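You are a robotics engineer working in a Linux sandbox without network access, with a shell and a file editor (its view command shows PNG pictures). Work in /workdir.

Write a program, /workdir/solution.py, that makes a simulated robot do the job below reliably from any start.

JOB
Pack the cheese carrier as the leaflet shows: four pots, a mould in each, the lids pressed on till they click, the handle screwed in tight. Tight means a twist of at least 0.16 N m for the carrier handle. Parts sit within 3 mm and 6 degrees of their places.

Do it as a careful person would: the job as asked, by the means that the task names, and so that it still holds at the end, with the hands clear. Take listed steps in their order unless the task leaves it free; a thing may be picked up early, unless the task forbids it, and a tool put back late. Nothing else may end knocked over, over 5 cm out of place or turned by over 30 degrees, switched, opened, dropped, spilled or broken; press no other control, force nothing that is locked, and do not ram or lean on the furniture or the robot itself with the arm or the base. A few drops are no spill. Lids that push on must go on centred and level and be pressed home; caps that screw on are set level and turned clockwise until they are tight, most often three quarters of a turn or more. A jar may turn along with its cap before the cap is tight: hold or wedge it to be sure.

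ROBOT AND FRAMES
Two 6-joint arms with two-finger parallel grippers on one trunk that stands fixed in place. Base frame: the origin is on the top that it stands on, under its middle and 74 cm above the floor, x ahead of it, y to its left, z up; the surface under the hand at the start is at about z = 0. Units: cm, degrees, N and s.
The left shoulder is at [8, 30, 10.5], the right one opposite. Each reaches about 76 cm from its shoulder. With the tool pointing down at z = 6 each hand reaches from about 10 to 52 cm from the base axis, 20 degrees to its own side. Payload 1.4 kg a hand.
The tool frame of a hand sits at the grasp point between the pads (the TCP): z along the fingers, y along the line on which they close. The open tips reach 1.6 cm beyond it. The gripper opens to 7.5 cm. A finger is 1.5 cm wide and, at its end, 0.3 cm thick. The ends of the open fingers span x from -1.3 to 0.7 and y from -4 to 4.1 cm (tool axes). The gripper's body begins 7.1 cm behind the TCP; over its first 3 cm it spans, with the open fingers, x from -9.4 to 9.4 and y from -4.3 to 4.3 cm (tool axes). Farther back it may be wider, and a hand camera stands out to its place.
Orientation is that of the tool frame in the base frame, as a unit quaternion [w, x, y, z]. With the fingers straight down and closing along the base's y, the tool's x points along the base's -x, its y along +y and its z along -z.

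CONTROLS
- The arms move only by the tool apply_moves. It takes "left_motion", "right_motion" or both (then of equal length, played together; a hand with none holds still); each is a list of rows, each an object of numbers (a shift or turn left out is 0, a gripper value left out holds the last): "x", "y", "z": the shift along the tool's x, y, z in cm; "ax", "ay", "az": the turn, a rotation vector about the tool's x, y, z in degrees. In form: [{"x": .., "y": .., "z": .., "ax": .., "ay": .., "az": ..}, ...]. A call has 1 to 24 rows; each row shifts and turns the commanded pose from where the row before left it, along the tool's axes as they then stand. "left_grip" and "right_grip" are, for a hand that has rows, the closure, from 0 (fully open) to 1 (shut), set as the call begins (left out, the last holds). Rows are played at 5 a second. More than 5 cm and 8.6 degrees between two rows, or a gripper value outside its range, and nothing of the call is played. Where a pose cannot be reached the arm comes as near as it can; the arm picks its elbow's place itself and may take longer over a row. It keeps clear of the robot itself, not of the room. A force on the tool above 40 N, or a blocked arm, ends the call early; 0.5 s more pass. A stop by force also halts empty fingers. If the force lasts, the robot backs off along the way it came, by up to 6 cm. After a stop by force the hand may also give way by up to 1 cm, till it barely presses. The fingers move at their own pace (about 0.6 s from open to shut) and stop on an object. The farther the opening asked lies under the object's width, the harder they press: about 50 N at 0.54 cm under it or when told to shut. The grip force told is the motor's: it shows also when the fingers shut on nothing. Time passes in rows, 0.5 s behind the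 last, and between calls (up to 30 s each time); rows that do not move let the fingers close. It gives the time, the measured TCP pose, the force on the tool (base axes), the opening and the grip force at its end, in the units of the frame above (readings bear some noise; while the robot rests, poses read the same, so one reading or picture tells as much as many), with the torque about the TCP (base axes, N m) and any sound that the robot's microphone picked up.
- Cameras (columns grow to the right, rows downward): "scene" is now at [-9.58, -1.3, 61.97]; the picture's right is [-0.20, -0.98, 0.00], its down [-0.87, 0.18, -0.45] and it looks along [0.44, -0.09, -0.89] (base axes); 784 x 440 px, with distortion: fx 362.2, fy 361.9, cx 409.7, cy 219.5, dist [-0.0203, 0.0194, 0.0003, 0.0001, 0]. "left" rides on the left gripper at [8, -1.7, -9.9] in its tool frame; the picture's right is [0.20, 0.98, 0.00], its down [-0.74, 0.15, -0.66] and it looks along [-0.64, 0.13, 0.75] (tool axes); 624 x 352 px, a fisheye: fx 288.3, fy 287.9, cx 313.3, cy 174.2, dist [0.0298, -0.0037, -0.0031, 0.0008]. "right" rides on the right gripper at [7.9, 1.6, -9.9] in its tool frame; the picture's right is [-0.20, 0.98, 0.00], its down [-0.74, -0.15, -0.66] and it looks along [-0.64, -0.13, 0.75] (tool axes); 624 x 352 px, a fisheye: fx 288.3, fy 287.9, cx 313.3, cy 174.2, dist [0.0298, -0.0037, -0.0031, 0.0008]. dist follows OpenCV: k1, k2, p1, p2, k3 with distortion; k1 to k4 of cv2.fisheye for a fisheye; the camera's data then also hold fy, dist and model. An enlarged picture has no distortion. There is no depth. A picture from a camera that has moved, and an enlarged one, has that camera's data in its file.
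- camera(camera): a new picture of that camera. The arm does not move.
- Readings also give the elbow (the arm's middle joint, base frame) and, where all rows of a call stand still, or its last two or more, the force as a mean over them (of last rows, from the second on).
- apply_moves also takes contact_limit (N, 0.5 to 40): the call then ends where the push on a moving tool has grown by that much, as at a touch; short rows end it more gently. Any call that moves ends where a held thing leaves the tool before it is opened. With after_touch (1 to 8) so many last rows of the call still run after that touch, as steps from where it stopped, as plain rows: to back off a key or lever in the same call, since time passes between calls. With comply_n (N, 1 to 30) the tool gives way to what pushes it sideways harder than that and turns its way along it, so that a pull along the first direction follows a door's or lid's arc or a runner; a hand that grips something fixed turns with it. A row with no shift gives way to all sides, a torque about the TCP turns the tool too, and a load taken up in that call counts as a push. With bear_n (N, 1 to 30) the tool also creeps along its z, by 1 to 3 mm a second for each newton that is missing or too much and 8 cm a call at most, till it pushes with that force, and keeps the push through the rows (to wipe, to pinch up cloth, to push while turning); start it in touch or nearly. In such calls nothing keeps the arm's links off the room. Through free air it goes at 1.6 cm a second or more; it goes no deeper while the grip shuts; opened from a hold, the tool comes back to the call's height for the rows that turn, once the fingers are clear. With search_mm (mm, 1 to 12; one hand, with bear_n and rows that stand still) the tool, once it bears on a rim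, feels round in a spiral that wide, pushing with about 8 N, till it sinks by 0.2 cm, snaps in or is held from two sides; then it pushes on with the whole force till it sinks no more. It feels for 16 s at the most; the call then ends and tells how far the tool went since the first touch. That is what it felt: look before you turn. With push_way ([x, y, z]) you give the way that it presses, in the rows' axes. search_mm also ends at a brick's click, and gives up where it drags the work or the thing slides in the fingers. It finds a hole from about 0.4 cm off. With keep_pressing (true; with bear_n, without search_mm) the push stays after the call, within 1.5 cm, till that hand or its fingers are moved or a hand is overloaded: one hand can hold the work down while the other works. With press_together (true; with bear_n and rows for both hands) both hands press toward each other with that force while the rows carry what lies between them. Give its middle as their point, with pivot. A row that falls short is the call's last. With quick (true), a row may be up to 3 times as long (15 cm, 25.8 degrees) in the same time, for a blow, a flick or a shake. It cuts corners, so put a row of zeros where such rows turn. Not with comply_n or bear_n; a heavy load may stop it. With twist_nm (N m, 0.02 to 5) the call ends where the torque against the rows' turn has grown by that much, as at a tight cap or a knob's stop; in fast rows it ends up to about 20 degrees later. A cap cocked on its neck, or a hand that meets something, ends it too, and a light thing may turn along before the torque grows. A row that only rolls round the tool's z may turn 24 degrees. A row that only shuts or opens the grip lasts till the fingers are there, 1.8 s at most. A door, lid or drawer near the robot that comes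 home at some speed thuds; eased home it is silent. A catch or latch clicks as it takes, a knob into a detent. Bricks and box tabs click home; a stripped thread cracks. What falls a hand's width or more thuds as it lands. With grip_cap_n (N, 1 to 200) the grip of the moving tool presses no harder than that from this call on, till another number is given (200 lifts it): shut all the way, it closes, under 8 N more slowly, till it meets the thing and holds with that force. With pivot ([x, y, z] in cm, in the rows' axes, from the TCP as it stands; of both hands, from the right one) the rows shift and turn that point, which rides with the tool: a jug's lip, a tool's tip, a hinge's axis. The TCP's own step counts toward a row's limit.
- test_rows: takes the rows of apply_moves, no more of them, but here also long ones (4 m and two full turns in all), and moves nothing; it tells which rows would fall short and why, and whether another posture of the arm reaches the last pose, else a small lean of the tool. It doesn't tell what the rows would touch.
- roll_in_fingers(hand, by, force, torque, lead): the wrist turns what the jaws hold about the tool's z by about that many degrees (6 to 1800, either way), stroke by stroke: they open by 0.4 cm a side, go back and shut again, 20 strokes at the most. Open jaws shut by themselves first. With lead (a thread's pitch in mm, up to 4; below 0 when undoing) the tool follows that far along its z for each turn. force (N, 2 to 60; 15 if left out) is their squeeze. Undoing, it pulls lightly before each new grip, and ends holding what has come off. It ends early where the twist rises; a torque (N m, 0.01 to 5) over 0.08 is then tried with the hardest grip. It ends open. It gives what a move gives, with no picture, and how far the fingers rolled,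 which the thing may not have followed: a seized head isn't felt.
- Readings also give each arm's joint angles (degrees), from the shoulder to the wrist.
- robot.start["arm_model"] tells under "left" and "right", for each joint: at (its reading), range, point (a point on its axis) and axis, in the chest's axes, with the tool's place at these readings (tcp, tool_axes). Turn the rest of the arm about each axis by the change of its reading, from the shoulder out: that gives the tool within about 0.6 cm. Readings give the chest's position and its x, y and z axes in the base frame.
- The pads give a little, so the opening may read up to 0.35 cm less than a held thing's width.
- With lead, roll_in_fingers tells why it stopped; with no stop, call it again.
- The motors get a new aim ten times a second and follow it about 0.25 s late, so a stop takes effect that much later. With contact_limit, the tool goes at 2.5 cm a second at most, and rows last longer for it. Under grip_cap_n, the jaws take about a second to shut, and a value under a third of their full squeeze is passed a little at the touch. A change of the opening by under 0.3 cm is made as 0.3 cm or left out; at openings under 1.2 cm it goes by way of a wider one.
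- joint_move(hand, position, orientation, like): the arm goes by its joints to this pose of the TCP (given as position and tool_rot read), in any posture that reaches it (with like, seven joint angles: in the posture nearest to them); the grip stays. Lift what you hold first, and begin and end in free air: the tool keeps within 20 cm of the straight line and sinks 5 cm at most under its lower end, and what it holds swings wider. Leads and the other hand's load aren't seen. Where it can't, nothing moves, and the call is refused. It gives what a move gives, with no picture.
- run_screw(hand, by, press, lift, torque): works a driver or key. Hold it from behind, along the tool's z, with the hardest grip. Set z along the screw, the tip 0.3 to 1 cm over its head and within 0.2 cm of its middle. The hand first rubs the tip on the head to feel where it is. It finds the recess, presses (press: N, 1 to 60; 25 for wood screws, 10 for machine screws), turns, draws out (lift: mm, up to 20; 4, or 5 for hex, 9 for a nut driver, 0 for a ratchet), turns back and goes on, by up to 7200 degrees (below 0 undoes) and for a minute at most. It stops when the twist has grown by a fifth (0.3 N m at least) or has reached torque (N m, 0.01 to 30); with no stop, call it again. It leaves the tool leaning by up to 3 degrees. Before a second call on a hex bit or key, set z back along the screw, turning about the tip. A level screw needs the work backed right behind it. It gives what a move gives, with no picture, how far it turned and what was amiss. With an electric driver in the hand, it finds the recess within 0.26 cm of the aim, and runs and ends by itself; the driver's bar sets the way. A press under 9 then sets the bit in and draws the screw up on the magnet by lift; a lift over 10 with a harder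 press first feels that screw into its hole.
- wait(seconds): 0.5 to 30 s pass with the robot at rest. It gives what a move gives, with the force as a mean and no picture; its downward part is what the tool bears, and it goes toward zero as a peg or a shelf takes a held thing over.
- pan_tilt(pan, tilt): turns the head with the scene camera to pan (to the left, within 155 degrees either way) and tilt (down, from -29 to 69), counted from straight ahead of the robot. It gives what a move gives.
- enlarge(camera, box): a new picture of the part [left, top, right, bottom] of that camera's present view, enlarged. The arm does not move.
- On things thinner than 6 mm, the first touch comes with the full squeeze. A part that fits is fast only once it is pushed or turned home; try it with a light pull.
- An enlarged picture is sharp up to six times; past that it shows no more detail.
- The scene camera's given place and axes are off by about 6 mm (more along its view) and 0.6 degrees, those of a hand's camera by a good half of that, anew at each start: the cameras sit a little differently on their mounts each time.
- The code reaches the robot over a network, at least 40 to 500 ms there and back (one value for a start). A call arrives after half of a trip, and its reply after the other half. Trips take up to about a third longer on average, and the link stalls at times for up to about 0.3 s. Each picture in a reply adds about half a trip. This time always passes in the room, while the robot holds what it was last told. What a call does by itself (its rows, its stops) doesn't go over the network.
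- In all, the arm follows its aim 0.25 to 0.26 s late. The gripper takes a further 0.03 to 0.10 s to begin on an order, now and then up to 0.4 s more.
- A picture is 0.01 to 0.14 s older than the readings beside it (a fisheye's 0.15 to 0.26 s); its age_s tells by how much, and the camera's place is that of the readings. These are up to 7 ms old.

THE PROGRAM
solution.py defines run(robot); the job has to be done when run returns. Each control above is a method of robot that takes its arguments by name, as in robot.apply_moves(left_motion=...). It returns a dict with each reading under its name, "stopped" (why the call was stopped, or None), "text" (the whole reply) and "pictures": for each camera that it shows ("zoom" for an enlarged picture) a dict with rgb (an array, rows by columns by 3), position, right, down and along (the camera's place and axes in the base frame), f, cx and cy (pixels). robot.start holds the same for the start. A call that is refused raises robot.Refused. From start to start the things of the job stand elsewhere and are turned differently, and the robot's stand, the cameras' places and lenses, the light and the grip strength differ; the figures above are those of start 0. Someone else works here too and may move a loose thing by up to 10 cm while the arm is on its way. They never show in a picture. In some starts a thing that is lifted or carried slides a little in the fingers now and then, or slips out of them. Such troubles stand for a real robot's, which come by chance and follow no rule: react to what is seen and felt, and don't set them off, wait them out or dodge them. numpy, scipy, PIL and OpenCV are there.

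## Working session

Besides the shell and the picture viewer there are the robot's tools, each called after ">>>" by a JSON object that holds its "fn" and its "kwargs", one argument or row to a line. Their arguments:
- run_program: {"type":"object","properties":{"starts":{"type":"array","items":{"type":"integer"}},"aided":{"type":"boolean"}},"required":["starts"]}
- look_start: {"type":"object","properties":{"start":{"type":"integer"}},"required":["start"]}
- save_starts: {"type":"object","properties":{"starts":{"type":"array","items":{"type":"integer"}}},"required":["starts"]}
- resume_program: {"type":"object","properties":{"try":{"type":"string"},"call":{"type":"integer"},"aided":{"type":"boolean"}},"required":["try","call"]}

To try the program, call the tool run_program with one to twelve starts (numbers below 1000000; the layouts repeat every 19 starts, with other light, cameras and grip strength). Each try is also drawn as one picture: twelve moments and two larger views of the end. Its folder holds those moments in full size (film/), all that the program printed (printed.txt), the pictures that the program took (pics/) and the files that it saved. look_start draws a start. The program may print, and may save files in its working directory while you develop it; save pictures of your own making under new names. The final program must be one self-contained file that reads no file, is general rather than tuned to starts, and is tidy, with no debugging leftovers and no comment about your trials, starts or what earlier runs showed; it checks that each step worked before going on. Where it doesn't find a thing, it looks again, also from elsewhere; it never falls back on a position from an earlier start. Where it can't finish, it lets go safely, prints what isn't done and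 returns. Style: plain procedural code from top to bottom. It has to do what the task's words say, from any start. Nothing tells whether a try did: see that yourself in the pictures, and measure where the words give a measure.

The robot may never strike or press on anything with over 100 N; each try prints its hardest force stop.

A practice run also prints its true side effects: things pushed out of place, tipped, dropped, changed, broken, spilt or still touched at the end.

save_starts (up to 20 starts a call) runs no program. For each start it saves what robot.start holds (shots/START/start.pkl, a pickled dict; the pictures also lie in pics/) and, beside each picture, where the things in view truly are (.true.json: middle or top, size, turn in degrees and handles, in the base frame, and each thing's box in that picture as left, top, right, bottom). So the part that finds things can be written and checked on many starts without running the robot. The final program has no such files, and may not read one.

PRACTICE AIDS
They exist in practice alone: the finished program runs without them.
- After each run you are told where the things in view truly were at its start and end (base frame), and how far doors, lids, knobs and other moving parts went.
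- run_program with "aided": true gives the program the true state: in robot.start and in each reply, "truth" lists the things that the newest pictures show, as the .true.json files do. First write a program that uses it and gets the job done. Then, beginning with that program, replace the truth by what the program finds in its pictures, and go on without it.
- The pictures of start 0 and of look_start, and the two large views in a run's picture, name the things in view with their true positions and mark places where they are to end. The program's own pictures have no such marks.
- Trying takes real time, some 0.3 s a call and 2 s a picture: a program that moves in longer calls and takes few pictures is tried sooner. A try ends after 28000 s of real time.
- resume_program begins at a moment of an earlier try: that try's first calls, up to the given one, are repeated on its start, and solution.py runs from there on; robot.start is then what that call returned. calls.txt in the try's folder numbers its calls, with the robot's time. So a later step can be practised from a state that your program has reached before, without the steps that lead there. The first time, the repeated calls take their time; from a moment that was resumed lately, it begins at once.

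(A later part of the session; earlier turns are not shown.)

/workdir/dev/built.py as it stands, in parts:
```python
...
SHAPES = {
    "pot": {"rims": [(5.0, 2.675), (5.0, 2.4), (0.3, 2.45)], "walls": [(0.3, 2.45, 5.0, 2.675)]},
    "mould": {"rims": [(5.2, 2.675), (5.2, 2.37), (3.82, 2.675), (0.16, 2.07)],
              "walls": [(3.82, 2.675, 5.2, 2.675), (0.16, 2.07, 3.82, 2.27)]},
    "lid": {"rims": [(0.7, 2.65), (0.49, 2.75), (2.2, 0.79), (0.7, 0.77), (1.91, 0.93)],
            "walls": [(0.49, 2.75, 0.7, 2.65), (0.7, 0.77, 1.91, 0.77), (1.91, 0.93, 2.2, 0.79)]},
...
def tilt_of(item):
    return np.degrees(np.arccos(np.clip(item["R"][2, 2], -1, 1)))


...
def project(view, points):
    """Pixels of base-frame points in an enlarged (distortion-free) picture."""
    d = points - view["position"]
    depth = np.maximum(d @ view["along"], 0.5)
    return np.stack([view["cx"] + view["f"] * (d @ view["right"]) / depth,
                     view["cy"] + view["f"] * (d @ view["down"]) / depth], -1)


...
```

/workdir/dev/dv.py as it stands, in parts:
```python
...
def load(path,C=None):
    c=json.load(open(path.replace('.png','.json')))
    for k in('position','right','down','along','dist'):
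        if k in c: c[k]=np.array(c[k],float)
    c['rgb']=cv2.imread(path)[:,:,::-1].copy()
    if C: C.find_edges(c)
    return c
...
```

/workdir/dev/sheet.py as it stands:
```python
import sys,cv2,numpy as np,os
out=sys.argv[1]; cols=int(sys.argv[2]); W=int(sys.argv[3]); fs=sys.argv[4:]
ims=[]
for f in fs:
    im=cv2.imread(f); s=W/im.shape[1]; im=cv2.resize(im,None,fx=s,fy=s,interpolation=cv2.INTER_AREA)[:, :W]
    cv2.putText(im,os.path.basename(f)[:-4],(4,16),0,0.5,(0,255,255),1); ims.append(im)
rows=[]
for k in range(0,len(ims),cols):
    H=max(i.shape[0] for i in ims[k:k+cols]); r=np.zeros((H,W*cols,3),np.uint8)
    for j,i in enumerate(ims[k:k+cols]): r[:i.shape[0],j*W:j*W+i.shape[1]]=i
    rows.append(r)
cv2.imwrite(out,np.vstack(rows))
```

View /tmp/a.png

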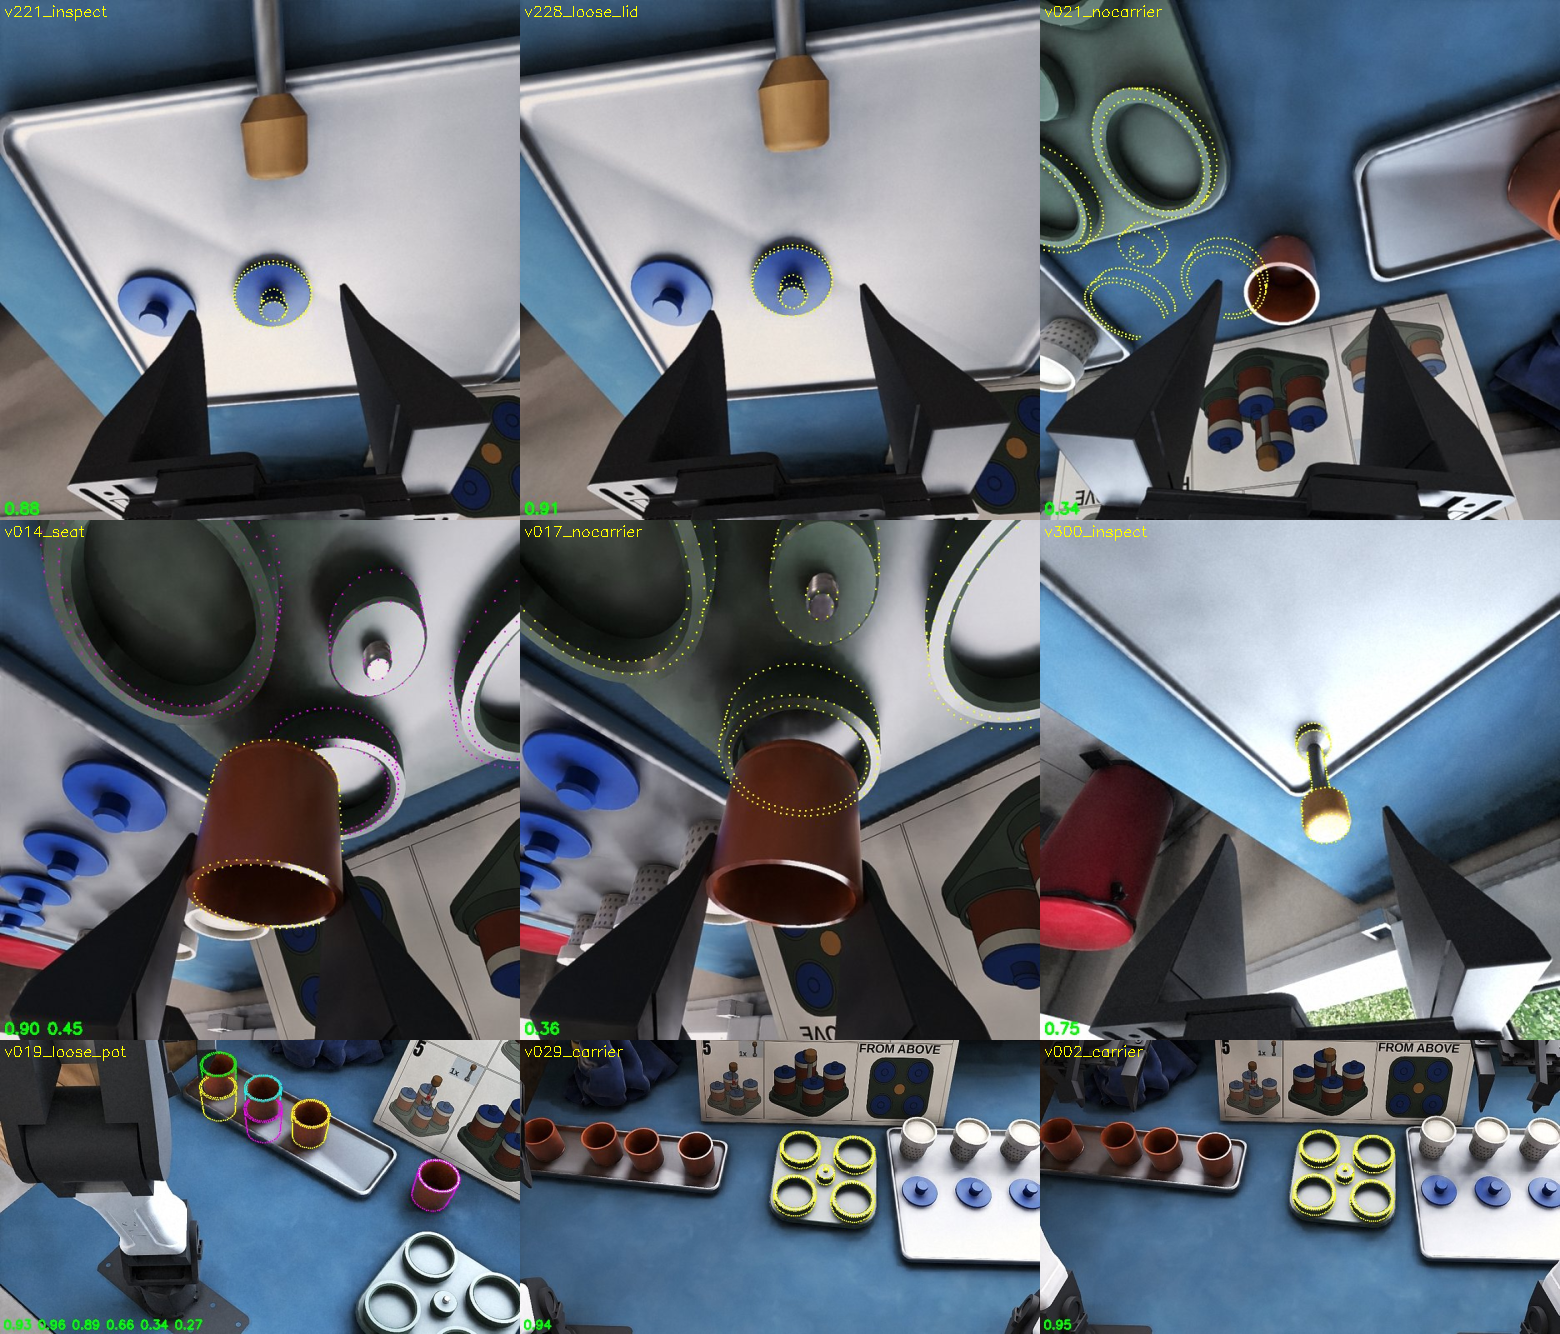

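```bash
cd /workdir/runs/; ls 012_start21 | grep -E "v2[5-9].*jpg" | tr '\n' ' '; python ../dev/sheet.py /tmp/a.png 3 520 012_start21/v255_inspect.jpg 012_start21/v261_inspect.jpg 012_start21/v263_sight.jpg 012_start21/v284_inspect.jpg 012_start32/v273_fallen_lid.jpg 012_start32/v279_inspect.jpg; ls -d */; du -sh .
```

```text
v251_fallen_mould.jpg v251_loose_mould.jpg v253_fallen_mould.jpg v253_loose_mould.jpg v255_inspect.jpg v255_loose_mould.jpg v257_sight.jpg v261_inspect.jpg v261_loose_mould.jpg v263_sight.jpg v268_inspect.jpg v268_loose_mould.jpg v272_inspect.jpg v272_loose_mould.jpg v276_inspect.jpg v276_loose_mould.jpg v280_inspect.jpg v280_loose_mould.jpg v284_inspect.jpg v284_loose_mould.jpg v288_inspect.jpg v288_loose_mould.jpg v292_inspect.jpg v292_loose_mould.jpg 002_start2/
003_start16/
004_start16/
005_start7/
006_start7/
007_start7/
008_start7/
009_start2/
009_start7/
010_start7/
011_start7/
012_start21/
012_start32/
012_start38/
3.2G	.
```

View /tmp/a.png

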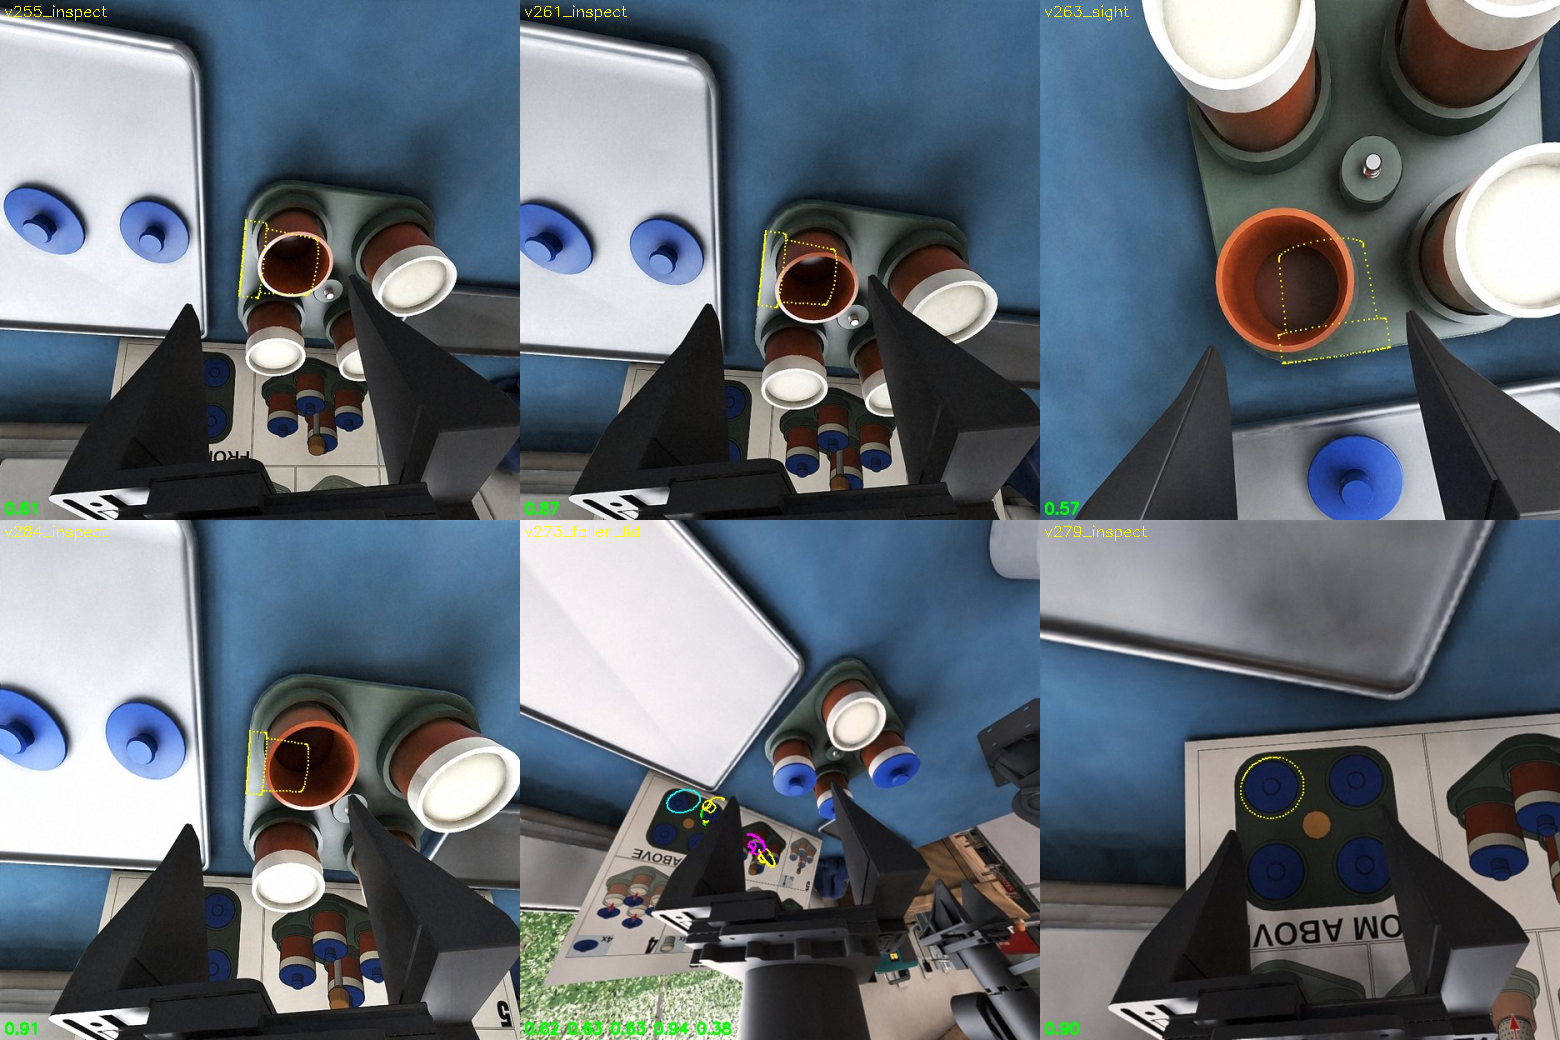

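```bash
cd /workdir/dev; cat t4.py; df -h /workdir | tail -1; nproc; free -g | head -2; ls ../shots/0 ../shots/0/pics; ls ../runs/012_start38/pics | head -5
```

```text
from t2 import *
R='../runs/009_start7/'
init(7); S.state['head offset']=0
v,its,_=loadv(R+'v004_carrier.pkl',S); c=S.refine(v,its[0],slack=(2,2,2,1,1,2)); s=c['p']-v['position']; off=c['p'][2]/-S.unit(s)[2]; print(c['p'],c['fit'],off)
import builtins
S.dbg_show=lambda tag,view,items,others=(): print('   ',tag,'; '.join(f"{it['p']} {it['R'][:,2]} {it['fit']:.2f}/{it['count']}" for it in items))
for f,placed,names in(('v084_loose_handle',['pot'],['mould','lid','handle']),('v258_loose_handle',['pot','mould','lid'],['handle']),('v273_loose_handle',['pot','mould','lid'],['handle']),('v007_loose_pot',[],['pot'])):
    v,_,_=loadv(R+f+'.pkl',S); v['position']=v['position']+off*v['along']
    S.state['placed']=[(k,p) for k in placed for p in range(4)]; S.state['loose']=[]
    car=S.thing(S.CARRIER,[31.5,4.5,0])
    for n in names:
        for fallen in(False,True):
            t=time.time(); r=S.note(v,car,n,np.array([27,4+22*S.SIDE[S.PARTS[n]['hand']],0.]),(25,35),fallen); print(f,n,fallen,len(r),round(time.time()-t,1))
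for n in (7,10,5,0,2):
    init(n); seat=S.seat_of(S.state['carrier'],'handle',4)
    print(n,[(l,len(S.stroke_headings('right',seat,l))) for l in(5,10,15,20,25,30)],S.bearing('right',seat['p']),S.viewing_heading('right',seat,20))
/dev/vda        252G  4.6G   77G   6% /
2
               total        used        free      shared  buff/cache   available
Mem:               3           0           3           0           0           3
../shots/0:
pics
start.pkl

../shots/0/pics:
000_left.json
000_left.png
000_left.true.json
000_right.json
000_right.png
000_right.true.json
000_scene.json
000_scene.png
000_scene.true.json
000_left.json
000_left.png
000_right.json
000_right.png
000_scene.json
```

>>> {"fn": "save_starts", "kwargs": {
  "starts": [100,101,102,103,104,105,106,107,108,109,110,111,112,113,114,115,116,117,118,119]
}}

```text
shots/100: start.pkl, pics/000_scene.true.json, pics/000_right.true.json, pics/000_left.true.json
shots/101: start.pkl, pics/000_scene.true.json, pics/000_right.true.json, pics/000_left.true.json
shots/102: start.pkl, pics/000_scene.true.json, pics/000_right.true.json, pics/000_left.true.json
shots/103: start.pkl, pics/000_scene.true.json, pics/000_right.true.json, pics/000_left.true.json
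shots/104: start.pkl, pics/000_scene.true.json, pics/000_right.true.json, pics/000_left.true.json
shots/105: start.pkl, pics/000_scene.true.json, pics/000_right.true.json, pics/000_left.true.json
shots/106: start.pkl, pics/000_scene.true.json, pics/000_right.true.json, pics/000_left.true.json
shots/107: start.pkl, pics/000_scene.true.json, pics/000_right.true.json, pics/000_left.true.json
shots/108: start.pkl, pics/000_scene.true.json, pics/000_right.true.json, pics/000_left.true.json
shots/109: start.pkl, pics/000_scene.true.json, pics/000_right.true.json, pics/000_left.true.json
shots/110: start.pkl, pics/000_scene.true.json, pics/000_right.true.json, pics/000_left.true.json
shots/111: start.pkl, pics/000_scene.true.json, pics/000_right.true.json, pics/000_left.true.json
shots/112: start.pkl, pics/000_scene.true.json, pics/000_right.true.json, pics/000_left.true.json
shots/113: start.pkl, pics/000_scene.true.json, pics/000_right.true.json, pics/000_left.true.json
shots/114: start.pkl, pics/000_scene.true.json, pics/000_right.true.json, pics/000_left.true.json
shots/115: start.pkl, pics/000_scene.true.json, pics/000_right.true.json, pics/000_left.true.json
shots/116: start.pkl, pics/000_scene.true.json, pics/000_right.true.json, pics/000_left.true.json
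shots/117: start.pkl, pics/000_scene.true.json, pics/000_right.true.json, pics/000_left.true.json
shots/118: start.pkl, pics/000_scene.true.json, pics/000_right.true.json, pics/000_left.true.json
shots/119: start.pkl, pics/000_scene.true.json, pics/000_right.true.json, pics/000_left.true.json
```

```bash
cd /workdir/shots; ls; cat 0/pics/000_right.json; python - <<'EOF'
import json
print(json.load(open('0/pics/000_right.true.json'))['things'][:3])
EOF
```

```text
0
1
10
100
101
102
103
104
105
106
107
108
109
11
110
111
112
113
114
115
116
117
118
119
12
13
14
15
16
17
18
2
3
4
5
6
7
8
9
{"position": [32.08, -28.14, 22.53], "right": [0.201, 0.9796, -0.0042], "down": [0.7635, -0.154, 0.6271], "along": [0.6137, -0.1292, -0.779], "f": 288.3, "cx": 313.3, "cy": 174.2, "fy": 287.9, "dist": [0.0298, -0.0037, -0.0031, 0.0008], "model": "fisheye", "age_s": 0.193}[{'name': 'cheese carrier', 'centre': [33.4, -6.1, 1.9], 'size': [16.4, 16.4, 3.8], 'yaw': -95.0, 'tilt': 0, 'foot_top_z': [0.0, 3.8], 'box': [435, -147, 643, 95]}, {'name': 'cheese pot', 'centre': [38.1, 39.3, 3.1], 'size': [5.4, 5.3, 5.0], 'yaw': -96.0, 'tilt': 0, 'foot_top_z': [0.6, 5.6]}, {'name': 'cheese mould', 'centre': [39.8, -20.9, 3.2], 'size': [5.4, 5.3, 5.2], 'yaw': -90.0, 'tilt': 0, 'foot_top_z': [0.6, 5.8], 'box': [400, 20, 495, 115]}]
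```

```bash
cd /workdir/dev; python - <<'EOF'
import cv2,numpy as np
ns=list(range(100,120))
ims=[cv2.resize(cv2.imread(f'../shots/{n}/pics/000_right.png'),(390,220),interpolation=cv2.INTER_AREA) for n in ns]
cv2.imwrite('/tmp/a.png',np.vstack([np.hstack(ims[k:k+4]) for k in range(0,20,4)]))
ims=[cv2.resize(cv2.imread(f'../shots/{n}/pics/000_scene.png'),(390,220),interpolation=cv2.INTER_AREA) for n in ns]
cv2.imwrite('/tmp/b.png',np.vstack([np.hstack(ims[k:k+4]) for k in range(0,20,4)]))
EOF
```

```text
(no output)
```

View /tmp/a.png

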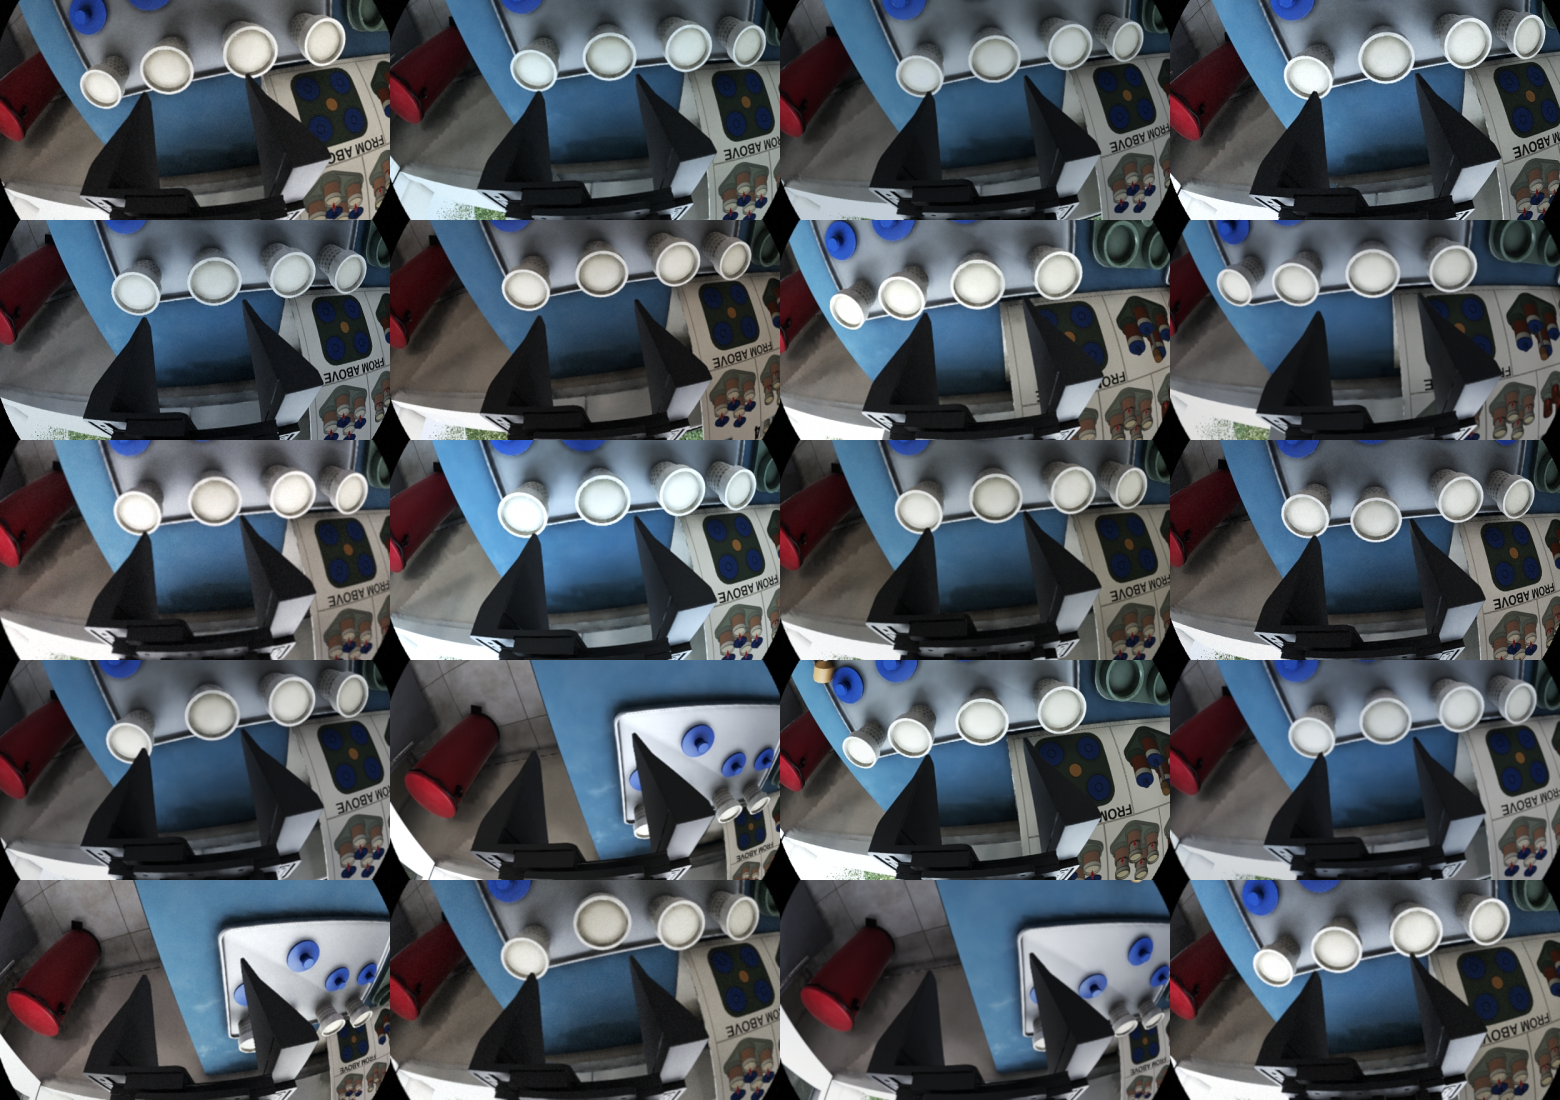

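```bash
cd /workdir/dev; cat > col.py <<'EOF'
import glob,pickle,cv2,numpy as np,signal,collections
import built as S
signal.alarm(0)
np.set_printoptions(precision=2,suppress=True,linewidth=200)
def sil(view,item,shape):
    m=np.zeros(shape,np.uint8); a=np.linspace(0,2*np.pi,24,endpoint=False)
    for z0,r0,z1,r1 in S.SHAPES[item['name']]['walls']:
        if item['name']=='handle' and z0<7: continue
        P=np.vstack([np.c_[(r-.15)*np.cos(a),(r-.15)*np.sin(a),0*a+z] for z,r in((z0,r0),(z1,r1))])@item['R'].T+item['p']
        cv2.fillConvexPoly(m,cv2.convexHull(S.project(view,P).astype(np.int32)),1)
    return m>0
D=collections.defaultdict(list)
for f in sorted(glob.glob('../runs/*/v*.pkl')):
    tag=f.split('_',2)[2][:-4]
    if not tag.startswith(('sight','loose','inspect','held')): continue
    d=pickle.load(open(f,'rb'))
    if 'png' not in d: continue
    v=d['view']; rgb=cv2.imdecode(d['png'],1)
    clear=np.unpackbits(d['clear'])[:rgb.shape[0]*rgb.shape[1]].reshape(rgb.shape[:2]).astype(bool)
    im=cv2.GaussianBlur(rgb.astype(np.float32),(0,0),1.5)+2
    for it in d['items']:
        if it.get('fit',0)>(0.72 if it['name']=='handle' else 0.8) and it['name'] in S.PARTS and it['p'][0]<44 and (S.tilt_of(it)<10 or it['name']=='handle'):
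            m=sil(v,it,clear.shape)&clear
            if m.sum()>100: D[it['name']].append((f,im[m][::7]))
pickle.dump(dict(D),open('/tmp/col.pkl','wb'))
for n,L in D.items():
    print(n,len(L))
    for f,px in L[::max(1,len(L)//22)]:
        r,g,b=px.T; hi=px.max(1); lo=px.min(1)
        q=lambda x:np.percentile(x,[10,50,90])
        print('  ',f[8:],np.median(px,0).round(0),'sat',q(1-lo/hi),'mid',q((g-lo)/(hi-lo+1e-3)),'g',q(g).round(0))
EOF
python col.py
```

```text
Traceback (most recent call last):
  File "/workdir/dev/col.py", line 22, in <module>
    if it.get('fit',0)>(0.72 if it['name']=='handle' else 0.8) and it['name'] in S.PARTS and it['p'][0]<44 and (S.tilt_of(it)<10 or it['name']=='handle'):
                                ~~^^^^^^^^
KeyError: 'name'
```

```bash
cd /workdir/dev; sed -i "s/if it.get('fit',0)>(0.72/if 'name' in it and it.get('fit',0)>(0.72/" col.py; python col.py
```

```text
pot 69
   009_start7/v007_loose_pot.pkl [79. 40. 30.] sat [0.15 0.63 0.86] mid [0.11 0.19 0.23] g [  8.  40. 131.]
   009_start7/v007_loose_pot.pkl [78. 38. 28.] sat [0.4  0.65 0.86] mid [0.15 0.2  0.25] g [ 9. 38. 96.]
   009_start7/v011_sight.pkl [100.  52.  43.] sat [0.34 0.67 0.86] mid [0.09 0.19 0.24] g [12. 52. 92.]
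   009_start7/v046_sight.pkl [65. 36. 29.] sat [0.41 0.69 0.84] mid [0.13 0.19 0.25] g [ 9. 36. 59.]
   012_start21/v005_loose_pot.pkl [75. 38. 29.] sat [0.18 0.62 0.87] mid [0.13 0.19 0.23] g [  9.  38. 119.]
   012_start21/v009_sight.pkl [77. 38. 28.] sat [0.52 0.64 0.81] mid [0.18 0.22 0.26] g [25. 38. 50.]
   012_start21/v030_sight.pkl [56. 28. 20.] sat [0.38 0.63 0.86] mid [0.16 0.22 0.25] g [13. 28. 47.]
   012_start21/v067_loose_pot.pkl [68. 32. 19.] sat [0.26 0.73 0.87] mid [0.11 0.2  0.25] g [  8.  32. 103.]
   012_start21/v109_loose_pot.pkl [69. 32. 17.] sat [0.43 0.79 0.86] mid [0.13 0.22 0.27] g [ 7. 32. 89.]
   012_start21/v136_loose_pot.pkl [78. 38. 25.] sat [0.58 0.77 0.85] mid [0.15 0.23 0.26] g [ 8. 38. 66.]
   012_start21/v155_loose_pot.pkl [87. 46. 32.] sat [0.12 0.67 0.86] mid [0.14 0.21 0.24] g [ 10.  46. 151.]
   012_start32/v005_loose_pot.pkl [75. 38. 30.] sat [0.4  0.61 0.84] mid [0.14 0.21 0.26] g [12. 38. 88.]
   012_start32/v007_loose_pot.pkl [77. 34. 17.] sat [0.34 0.78 0.84] mid [0.12 0.2  0.27] g [10. 34. 79.]
   012_start32/v019_loose_pot.pkl [84. 43. 33.] sat [0.46 0.62 0.84] mid [0.16 0.21 0.26] g [13. 43. 93.]
   012_start32/v029_loose_pot.pkl [65. 34. 23.] sat [0.19 0.66 0.85] mid [0.   0.15 0.25] g [  8.  34. 112.]
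   012_start32/v046_loose_pot.pkl [64. 34. 27.] sat [0.46 0.65 0.83] mid [0.14 0.2  0.25] g [ 9. 34. 61.]
   012_start32/v067_sight.pkl [70. 37. 28.] sat [0.46 0.7  0.83] mid [0.16 0.21 0.27] g [ 9. 37. 60.]
   012_start38/v005_loose_pot.pkl [77. 39. 30.] sat [0.42 0.63 0.86] mid [0.13 0.2  0.24] g [ 9. 39. 87.]
   012_start38/v007_loose_pot.pkl [69. 31. 23.] sat [0.44 0.68 0.88] mid [0.12 0.18 0.22] g [ 8. 31. 78.]
   012_start38/v019_held.pkl [80. 37. 28.] sat [0.46 0.64 0.85] mid [0.1  0.17 0.22] g [16. 37. 49.]
   012_start38/v033_sight.pkl [74. 34. 26.] sat [0.28 0.65 0.87] mid [0.08 0.18 0.22] g [12. 34. 75.]
   012_start38/v052_sight.pkl [53. 24. 18.] sat [0.27 0.71 0.87] mid [0.06 0.16 0.22] g [ 6. 24. 88.]
   012_start38/v070_sight.pkl [46. 20. 13.] sat [0.47 0.74 0.85] mid [0.11 0.18 0.23] g [ 5. 20. 41.]
lid 56
   009_start7/v084_loose_lid.pkl [ 89. 108. 165.] sat [0.41 0.47 0.57] mid [0.23 0.25 0.28] g [ 63. 108. 130.]
   009_start7/v084_loose_lid.pkl [ 96. 116. 173.] sat [0.37 0.44 0.58] mid [0.23 0.26 0.29] g [ 60. 116. 138.]
   009_start7/v162_loose_lid.pkl [ 76.  97. 167.] sat [0.43 0.53 0.71] mid [0.22 0.24 0.26] g [ 45.  97. 134.]
   009_start7/v183_loose_lid.pkl [103. 127. 199.] sat [0.41 0.48 0.63] mid [0.22 0.26 0.28] g [ 48. 127. 158.]
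   009_start7/v185_sight.pkl [ 87. 109. 178.] sat [0.35 0.5  0.74] mid [0.22 0.24 0.26] g [ 36. 109. 157.]
   009_start7/v208_sight.pkl [102. 120. 178.] sat [0.32 0.43 0.72] mid [0.22 0.24 0.27] g [ 29. 120. 151.]
   009_start7/v230_sight.pkl [ 92. 113. 175.] sat [0.33 0.47 0.73] mid [0.22 0.25 0.28] g [ 31. 113. 154.]
   012_start21/v179_loose_lid.pkl [105. 125. 188.] sat [0.36 0.44 0.58] mid [0.21 0.25 0.27] g [ 56. 125. 151.]
   012_start21/v239_loose_lid.pkl [112. 132. 191.] sat [0.31 0.41 0.56] mid [0.2  0.23 0.26] g [ 61. 132. 156.]
   012_start21/v242_loose_lid.pkl [ 90. 115. 191.] sat [0.32 0.5  0.65] mid [0.22 0.25 0.28] g [ 53. 115. 162.]
   012_start32/v105_loose_lid.pkl [103. 134. 208.] sat [0.46 0.5  0.6 ] mid [0.26 0.3  0.34] g [ 68. 134. 156.]
   012_start32/v105_loose_lid.pkl [ 98. 132. 211.] sat [0.47 0.53 0.64] mid [0.26 0.3  0.34] g [ 69. 132. 160.]
   012_start32/v178_loose_lid.pkl [ 56.  82. 158.] sat [0.4  0.62 0.75] mid [0.23 0.26 0.32] g [ 41.  82. 136.]
   012_start32/v200_loose_lid.pkl [ 97. 123. 186.] sat [0.4  0.47 0.65] mid [0.23 0.29 0.33] g [ 46. 123. 145.]
   012_start32/v202_sight.pkl [ 79.  98. 158.] sat [0.36 0.49 0.75] mid [0.22 0.24 0.29] g [ 30.  98. 142.]
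   012_start32/v226_loose_lid.pkl [107. 142. 221.] sat [0.41 0.51 0.64] mid [0.26 0.32 0.36] g [ 69. 142. 178.]
   012_start32/v228_loose_lid.pkl [ 84. 109. 175.] sat [0.34 0.5  0.71] mid [0.23 0.29 0.33] g [ 45. 109. 151.]
   012_start32/v249_inspect.pkl [106. 135. 200.] sat [0.31 0.46 0.69] mid [0.24 0.31 0.35] g [ 52. 135. 179.]
   012_start32/v256_inspect.pkl [112. 144. 210.] sat [0.31 0.46 0.69] mid [0.24 0.31 0.35] g [ 59. 144. 187.]
   012_start32/v267_loose_lid.pkl [108. 145. 223.] sat [0.41 0.51 0.63] mid [0.25 0.33 0.36] g [ 70. 145. 176.]
   012_start38/v106_loose_lid.pkl [104. 127. 192.] sat [0.39 0.45 0.56] mid [0.23 0.27 0.3 ] g [ 65. 127. 155.]
   012_start38/v106_loose_lid.pkl [120. 147. 206.] sat [0.28 0.41 0.59] mid [0.23 0.29 0.32] g [ 70. 147. 182.]
   012_start38/v184_loose_lid.pkl [117. 140. 198.] sat [0.34 0.41 0.54] mid [0.22 0.27 0.29] g [ 71. 140. 159.]
   012_start38/v184_loose_lid.pkl [108. 134. 202.] sat [0.29 0.44 0.58] mid [0.22 0.29 0.32] g [ 63. 134. 185.]
   012_start38/v186_loose_lid.pkl [121. 152. 223.] sat [0.38 0.45 0.65] mid [0.24 0.3  0.33] g [ 44. 152. 180.]
   012_start38/v210_loose_lid.pkl [ 88. 116. 198.] sat [0.41 0.54 0.71] mid [0.24 0.26 0.31] g [ 45. 116. 165.]
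   012_start38/v212_sight.pkl [111. 137. 210.] sat [0.37 0.48 0.74] mid [0.24 0.27 0.3 ] g [ 32. 137. 176.]
   012_start38/v233_sight.pkl [ 95. 119. 188.] sat [0.38 0.5  0.75] mid [0.24 0.27 0.31] g [ 30. 119. 160.]
mould 44
   009_start7/v084_loose_mould.pkl [167. 163. 158.] sat [0.03 0.06 0.14] mid [0.33 0.58 0.72] g [ 74. 163. 211.]
   009_start7/v086_loose_mould.pkl [203. 201. 197.] sat [0.01 0.03 0.08] mid [0.08 0.6  0.86] g [124. 201. 239.]
   009_start7/v104_loose_mould.pkl [230. 228. 226.] sat [0.   0.02 0.07] mid [0.   0.59 0.97] g [148. 228. 257.]
   009_start7/v123_inspect.pkl [203. 202. 199.] sat [0.01 0.03 0.07] mid [0.   0.55 0.78] g [107. 202. 235.]
   009_start7/v143_loose_mould.pkl [220. 222. 222.] sat [0.01 0.04 0.06] mid [0.08 0.41 0.88] g [134. 222. 238.]
   012_start21/v179_loose_mould.pkl [179. 170. 163.] sat [0.07 0.1  0.17] mid [0.33 0.43 0.53] g [ 78. 170. 242.]
   012_start21/v179_loose_mould.pkl [182. 172. 164.] sat [0.03 0.1  0.15] mid [0.39 0.48 0.83] g [ 82. 172. 255.]
   012_start21/v183_sight.pkl [191. 188. 177.] sat [0.03 0.06 0.12] mid [0.61 0.75 0.84] g [124. 188. 238.]
   012_start21/v203_sight.pkl [226. 223. 215.] sat [0.   0.05 0.11] mid [0.6  0.73 0.94] g [141. 223. 256.]
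   012_start21/v223_sight.pkl [201. 198. 188.] sat [0.02 0.06 0.11] mid [0.65 0.75 0.94] g [132. 198. 251.]
   012_start32/v105_loose_mould.pkl [184. 194. 193.] sat [0.   0.02 0.07] mid [0.08 0.62 1.  ] g [ 80. 194. 256.]
   012_start32/v105_loose_mould.pkl [181. 184. 187.] sat [0.   0.03 0.08] mid [0.18 0.67 1.  ] g [ 76. 184. 256.]
   012_start32/v107_loose_mould.pkl [178. 170. 161.] sat [0.06 0.1  0.12] mid [0.29 0.53 0.64] g [110. 170. 204.]
   012_start32/v125_loose_mould.pkl [210. 201. 194.] sat [0.06 0.08 0.12] mid [0.28 0.43 0.53] g [116. 201. 237.]
   012_start32/v127_sight.pkl [206. 197. 189.] sat [0.05 0.08 0.12] mid [0.25 0.43 0.57] g [119. 197. 244.]
   012_start32/v144_loose_mould.pkl [197. 189. 182.] sat [0.07 0.08 0.1 ] mid [0.17 0.36 0.47] g [ 87. 189. 223.]
   012_start32/v160_loose_mould.pkl [232. 223. 214.] sat [0.06 0.07 0.09] mid [0.21 0.49 0.55] g [120. 223. 249.]
   012_start38/v106_loose_mould.pkl [184. 179. 171.] sat [0.03 0.06 0.14] mid [0.02 0.54 0.62] g [ 74. 179. 241.]
   012_start38/v106_loose_mould.pkl [183. 180. 176.] sat [0.02 0.05 0.1 ] mid [0.   0.55 0.77] g [ 65. 180. 255.]
   012_start38/v108_loose_mould.pkl [212. 215. 214.] sat [0.01 0.02 0.05] mid [0.   0.94 1.  ] g [105. 215. 256.]
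   012_start38/v127_loose_mould.pkl [228. 232. 231.] sat [0.   0.02 0.05] mid [0.   0.88 1.  ] g [109. 232. 256.]
   012_start38/v150_sight.pkl [184. 186. 181.] sat [0.02 0.03 0.05] mid [0.   0.81 1.  ] g [ 88. 186. 247.]
handle 19
   009_start7/v282_loose_handle.pkl [56. 39. 44.] sat [0.12 0.3  0.68] mid [0.   0.23 0.31] g [ 22.  39. 113.]
   010_start7/v254_loose_handle.pkl [104.  72.  52.] sat [0.24 0.54 0.62] mid [0.42 0.46 0.58] g [ 36.  72. 163.]
   010_start7/v258_sight.pkl [87. 60. 38.] sat [0.41 0.55 0.6 ] mid [0.44 0.47 0.57] g [ 29.  60. 140.]
   010_start7/v263_held.pkl [47. 34. 22.] sat [0.44 0.54 0.62] mid [0.44 0.46 0.49] g [23. 34. 44.]
   010_start7/v269_loose_handle.pkl [188. 150. 111.] sat [0.15 0.4  0.62] mid [0.44 0.53 0.57] g [ 71. 150. 236.]
   010_start7/v271_sight.pkl [154. 113.  73.] sat [0.18 0.53 0.63] mid [0.44 0.49 0.55] g [ 66. 113. 204.]
   011_start7/v254_loose_handle.pkl [103.  73.  47.] sat [0.29 0.54 0.62] mid [0.43 0.46 0.58] g [ 35.  73. 162.]
   011_start7/v256_loose_handle.pkl [105.  70.  45.] sat [0.32 0.56 0.6 ] mid [0.44 0.46 0.54] g [ 39.  70. 179.]
   011_start7/v258_sight.pkl [90. 63. 40.] sat [0.45 0.54 0.59] mid [0.44 0.47 0.55] g [ 32.  63. 141.]
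   011_start7/v262_held.pkl [45. 32. 21.] sat [0.42 0.55 0.63] mid [0.43 0.47 0.49] g [22. 32. 42.]
   011_start7/v276_loose_handle.pkl [188. 150. 104.] sat [0.17 0.43 0.62] mid [0.44 0.54 0.58] g [ 66. 150. 225.]
   011_start7/v287_loose_handle.pkl [134.  99.  66.] sat [0.28 0.43 0.64] mid [0.44 0.49 0.59] g [ 40.  99. 176.]
   012_start38/v106_loose_handle.pkl [192. 167. 121.] sat [0.1  0.4  0.56] mid [0.31 0.51 0.59] g [ 67. 167. 222.]
   012_start38/v276_loose_handle.pkl [167. 135. 103.] sat [0.05 0.37 0.5 ] mid [0.38 0.5  0.85] g [ 56. 135. 253.]
   012_start38/v278_sight.pkl [115.  85.  55.] sat [0.44 0.52 0.55] mid [0.47 0.5  0.51] g [ 69.  85. 109.]
   012_start38/v284_held.pkl [38. 31. 25.] sat [0.15 0.34 0.4 ] mid [0.  0.4 0.5] g [14. 31. 53.]
   012_start38/v300_inspect.pkl [196. 160. 118.] sat [0.03 0.36 0.55] mid [0.46 0.56 1.  ] g [ 71. 160. 256.]
   012_start38/v305_loose_handle.pkl [141. 102.  75.] sat [0.18 0.42 0.57] mid [0.44 0.49 0.56] g [ 47. 102. 226.]
   012_start38/v307_loose_handle.pkl [143. 107.  75.] sat [0.02 0.43 0.54] mid [0.46 0.5  1.  ] g [ 66. 107. 256.]
```

```bash
cd /workdir/runs/012_start32; sed -n 136,178p printed.txt | cut -c1-220; ls film; python ../../dev/sheet.py /tmp/a.png 3 520 v0[4-9]*_loose_pot.jpg v0[4-9]*_sight.jpg
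```

```text
    CHECK pot [0.01 0.04 0.04] [-0.07  0.05]
SAVED pot 83
#84 t=125.6 w=252  left_motion=17 left_grip=0.0 -> [33.84, 46.55, 9.54] F [-1.3, -0.7, -0.1] T [0.01, -0.02, -0.02] w 7.5 0.1  
    v85 loose_pot [35.95 48.31  0.89] [ 0.02 -0.    1.  ] fit 0.94/162
    level [-0.   -1.34 -0.02] skew [ 1.49 -0.15  0.03] q [-31.  18.  90.  68.  89.  -0.] at [35.95 48.31  0.89]
    PLAN pot 2 [36.15 48.31  0.95] 15 31.25 -59.01
#86 t=127.5 w=257  left_motion=5 left_grip=0.07 -> [36.01, 48.26, 8.19] F [0.9, 0.1, 0.8] T [-0.01, 0.0, -0.01] w 7.0 0.0  
    v87 sight [36.24 48.4   1.06] [-0.   -0.01  1.  ] fit 0.92/162
    level [-0.3   0.18 -0.  ] skew [ 1.8  -0.31 -0.01] q [-31.  13.  99.  52.  90.   0.] at [36.24 48.4   1.06]
#88 t=129.6 w=262  left_motion=4 contact_limit=12 -> [36.16, 48.46, 5.65] F [-0.5, -0.3, 0.5] T [-0.02, -0.01, 0.04] w 7.0 0.1  
#89 t=130.4 w=263  left_motion=1 -> [36.1, 48.42, 5.29] F [-0.1, 0.1, 0.0] T [-0.03, 0.02, 0.01] w 7.0 0.0  
    grasp error [-0.05  0.09 -0.06] [ 1.03 -0.13  4.1 ]
#90 t=131.8 w=265  left_motion=1 left_grip=1.0 grip_cap_n=35 -> [36.01, 48.47, 5.12] F [0.2, -0.1, 0.9] T [-0.02, 0.04, 0.02] w 5.22 32.2  
#91 t=136.0 w=272  left_motion=18 -> [19.91, 7.09, 9.63] F [-1.8, 1.4, -1.9] T [0.0, -0.02, -0.01] w 5.22 31.1  
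    level [ 1.1  -0.5   0.01] skew [2.49 0.65 0.25] q [ 59.  -6. 116.  53.  91.   0.] at [23.56  1.66  0.72]
    v92 seat [19.83  7.16  5.55] [-0.01 -0.02  1.  ] fit 0.95/108; [23.64  1.83  0.65] [-0.  0.  1.] fit 0.90/479
    below off [-0.01  0.01  0.05] 0.87
#93 t=137.4 w=277  left_motion=1 -> [19.78, 6.47, 8.94] F [0.4, 0.8, 0.5] T [0.03, 0.0, 0.0] w 5.22 31.8  
#94 t=138.2 w=278  left_motion=1 -> [19.61, 6.48, 8.54] F [-0.8, -0.1, 0.8] T [0.03, -0.01, -0.02] w 5.22 31.9  
    level [ 0.14  0.07 -0.  ] skew [2.64 0.66 0.25] q [ 60.  -6. 118.  50.  90.   1.] at [23.57  1.79  0.68]
    v95 seat [19.54  6.47  4.46] [-0. -0.  1.] fit 0.95/107; [23.56  1.81  0.66] [0. 0. 1.] fit 0.89/495
    below off [-0.01  0.01  0.04] 0.91
    hover error [ 0.08 -0.01 -0.05] [-0.   -0.26]
#96 t=139.7 w=283  left_motion=1 -> [19.56, 6.56, 8.03] F [0.5, -1.1, -0.7] T [0.04, 0.0, -0.04] w 5.22 32.0  
#97 t=140.5 w=285  left_motion=1 -> [19.53, 6.53, 8.02] F [0.3, -0.3, -0.8] T [0.01, -0.02, 0.0] w 5.22 31.8  
    mouth error [-0.    0.02 -0.07]
#98 t=141.9 w=287  left_motion=4 contact_limit=10 -> [19.45, 6.61, 6.33] F [-0.6, 1.6, 1.4] T [0.03, 0.0, 0.02] w 5.22 32.3  
    seat error [-0.08  0.1   0.24]
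#99 t=142.9 w=289  left_motion=1 left_grip=0.08 grip_cap_n=200 -> [19.42, 6.54, 6.27] F [1.1, -0.8, 0.3] T [0.01, 0.02, 0.0] w 6.91 0.0  
#100 t=144.3 w=290  left_motion=4 -> [19.26, 6.84, 9.58] F [-0.2, -0.4, 0.0] T [0.0, -0.03, -0.01] w 6.91 0.2  
    level [ 0.11  0.09 -0.  ] skew [2.78 0.64 0.25] q [ 60.  -8. 118.  52.  90.   1.] at [23.63  1.81  0.79]
    v101 check [19.43  6.49  2.22] [-0. -0.  1.] fit 0.96/130; [23.62  1.83  0.78] [0. 0. 1.] fit 0.88/690
    CHECK pot [-0.09 -0.    0.04] [-0.08 -0.  ]
SAVED pot 101
#102 t=148.7 w=298  left_motion=16 left_grip=0.0 -> [24.82, 36.79, 16.94] F [0.2, -0.3, -0.5] T [-0.06, 0.01, 0.0] w 7.5 0.1  
#103 t=149.9 w=299  right_motion=3 right_grip=0.0 -> [21.18, -42.85, 17.1] F [-0.7, 0.0, -0.1] T [0.01, 0.02, 0.01] w 7.5 0.1  
    v105 loose_mould [ 40.01 -10.46   0.64] [-0.01 -0.    1.  ] fit 0.91/183; [ 40.13 -35.72   0.29] [-0.01  0.01  1.  ] fit 0.87/185; [ 40.   -18.84   0.56] [-0.01  0.    1.  ] fit 0.88/183; [ 39.99 -27.22   0.52] [-0.0
    v105 loose_lid [ 31.39 -10.4    0.86] [-0.02 -0.    1.  ] fit 0.88/166; [ 31.59 -18.82   0.5 ] [-0.01  0.    1.  ] fit 0.87/157; [ 31.93 -27.44  -0.06] [-0.02  0.01  1.  ] fit 0.84/155; [ 31.73 -35.75   0.14] [-0.01 
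    v105 loose_handle [ 13.21 -26.15   0.94] [ 1.   -0.02  0.08] fit 0.70/143; [ 31.61 -25.93   1.7 ] [-1.   -0.03  0.03] fit 0.39/150; [51.92  0.73  1.91] [ 0. -1. -0.] fit 0.25/136; [ 17.77 -17.98   1.87] [ 0.5  -0.87 
#106 t=156.6 w=309  right_motion=15 right_grip=0.0 -> [38.16, -11.77, 9.59] F [1.5, 0.7, 0.3] T [0.0, 0.04, -0.04] w 7.5 0.1  
    tips [-0.51 -0.02  0.45] 0.91
    v107 loose_mould [ 39.23 -18.71   0.61] [-0.01 -0.03  1.  ] fit 0.94/170; [ 39.56 -10.39   0.89] [-0.01 -0.03  1.  ] fit 0.88/170; [26.36 -8.94  0.14] [ 0.03 -0.01  1.  ] fit 0.15/86; [ 43.73 -13.86  -0.46] [ 0.03 -0
    level [-1.76  0.57  0.01] skew [ 1.37 -1.25 -0.01] q [30. 32. 70. 77. 90.  0.] at [ 39.56 -10.39   0.89]
00_0s.png
01_23s.png
02_44s.png
03_72s.png
04_92s.png
05_120s.png
06_144s.png
07_186s.png
08_219s.png
09_270s.png
10_325s.png
11_407s.png
```

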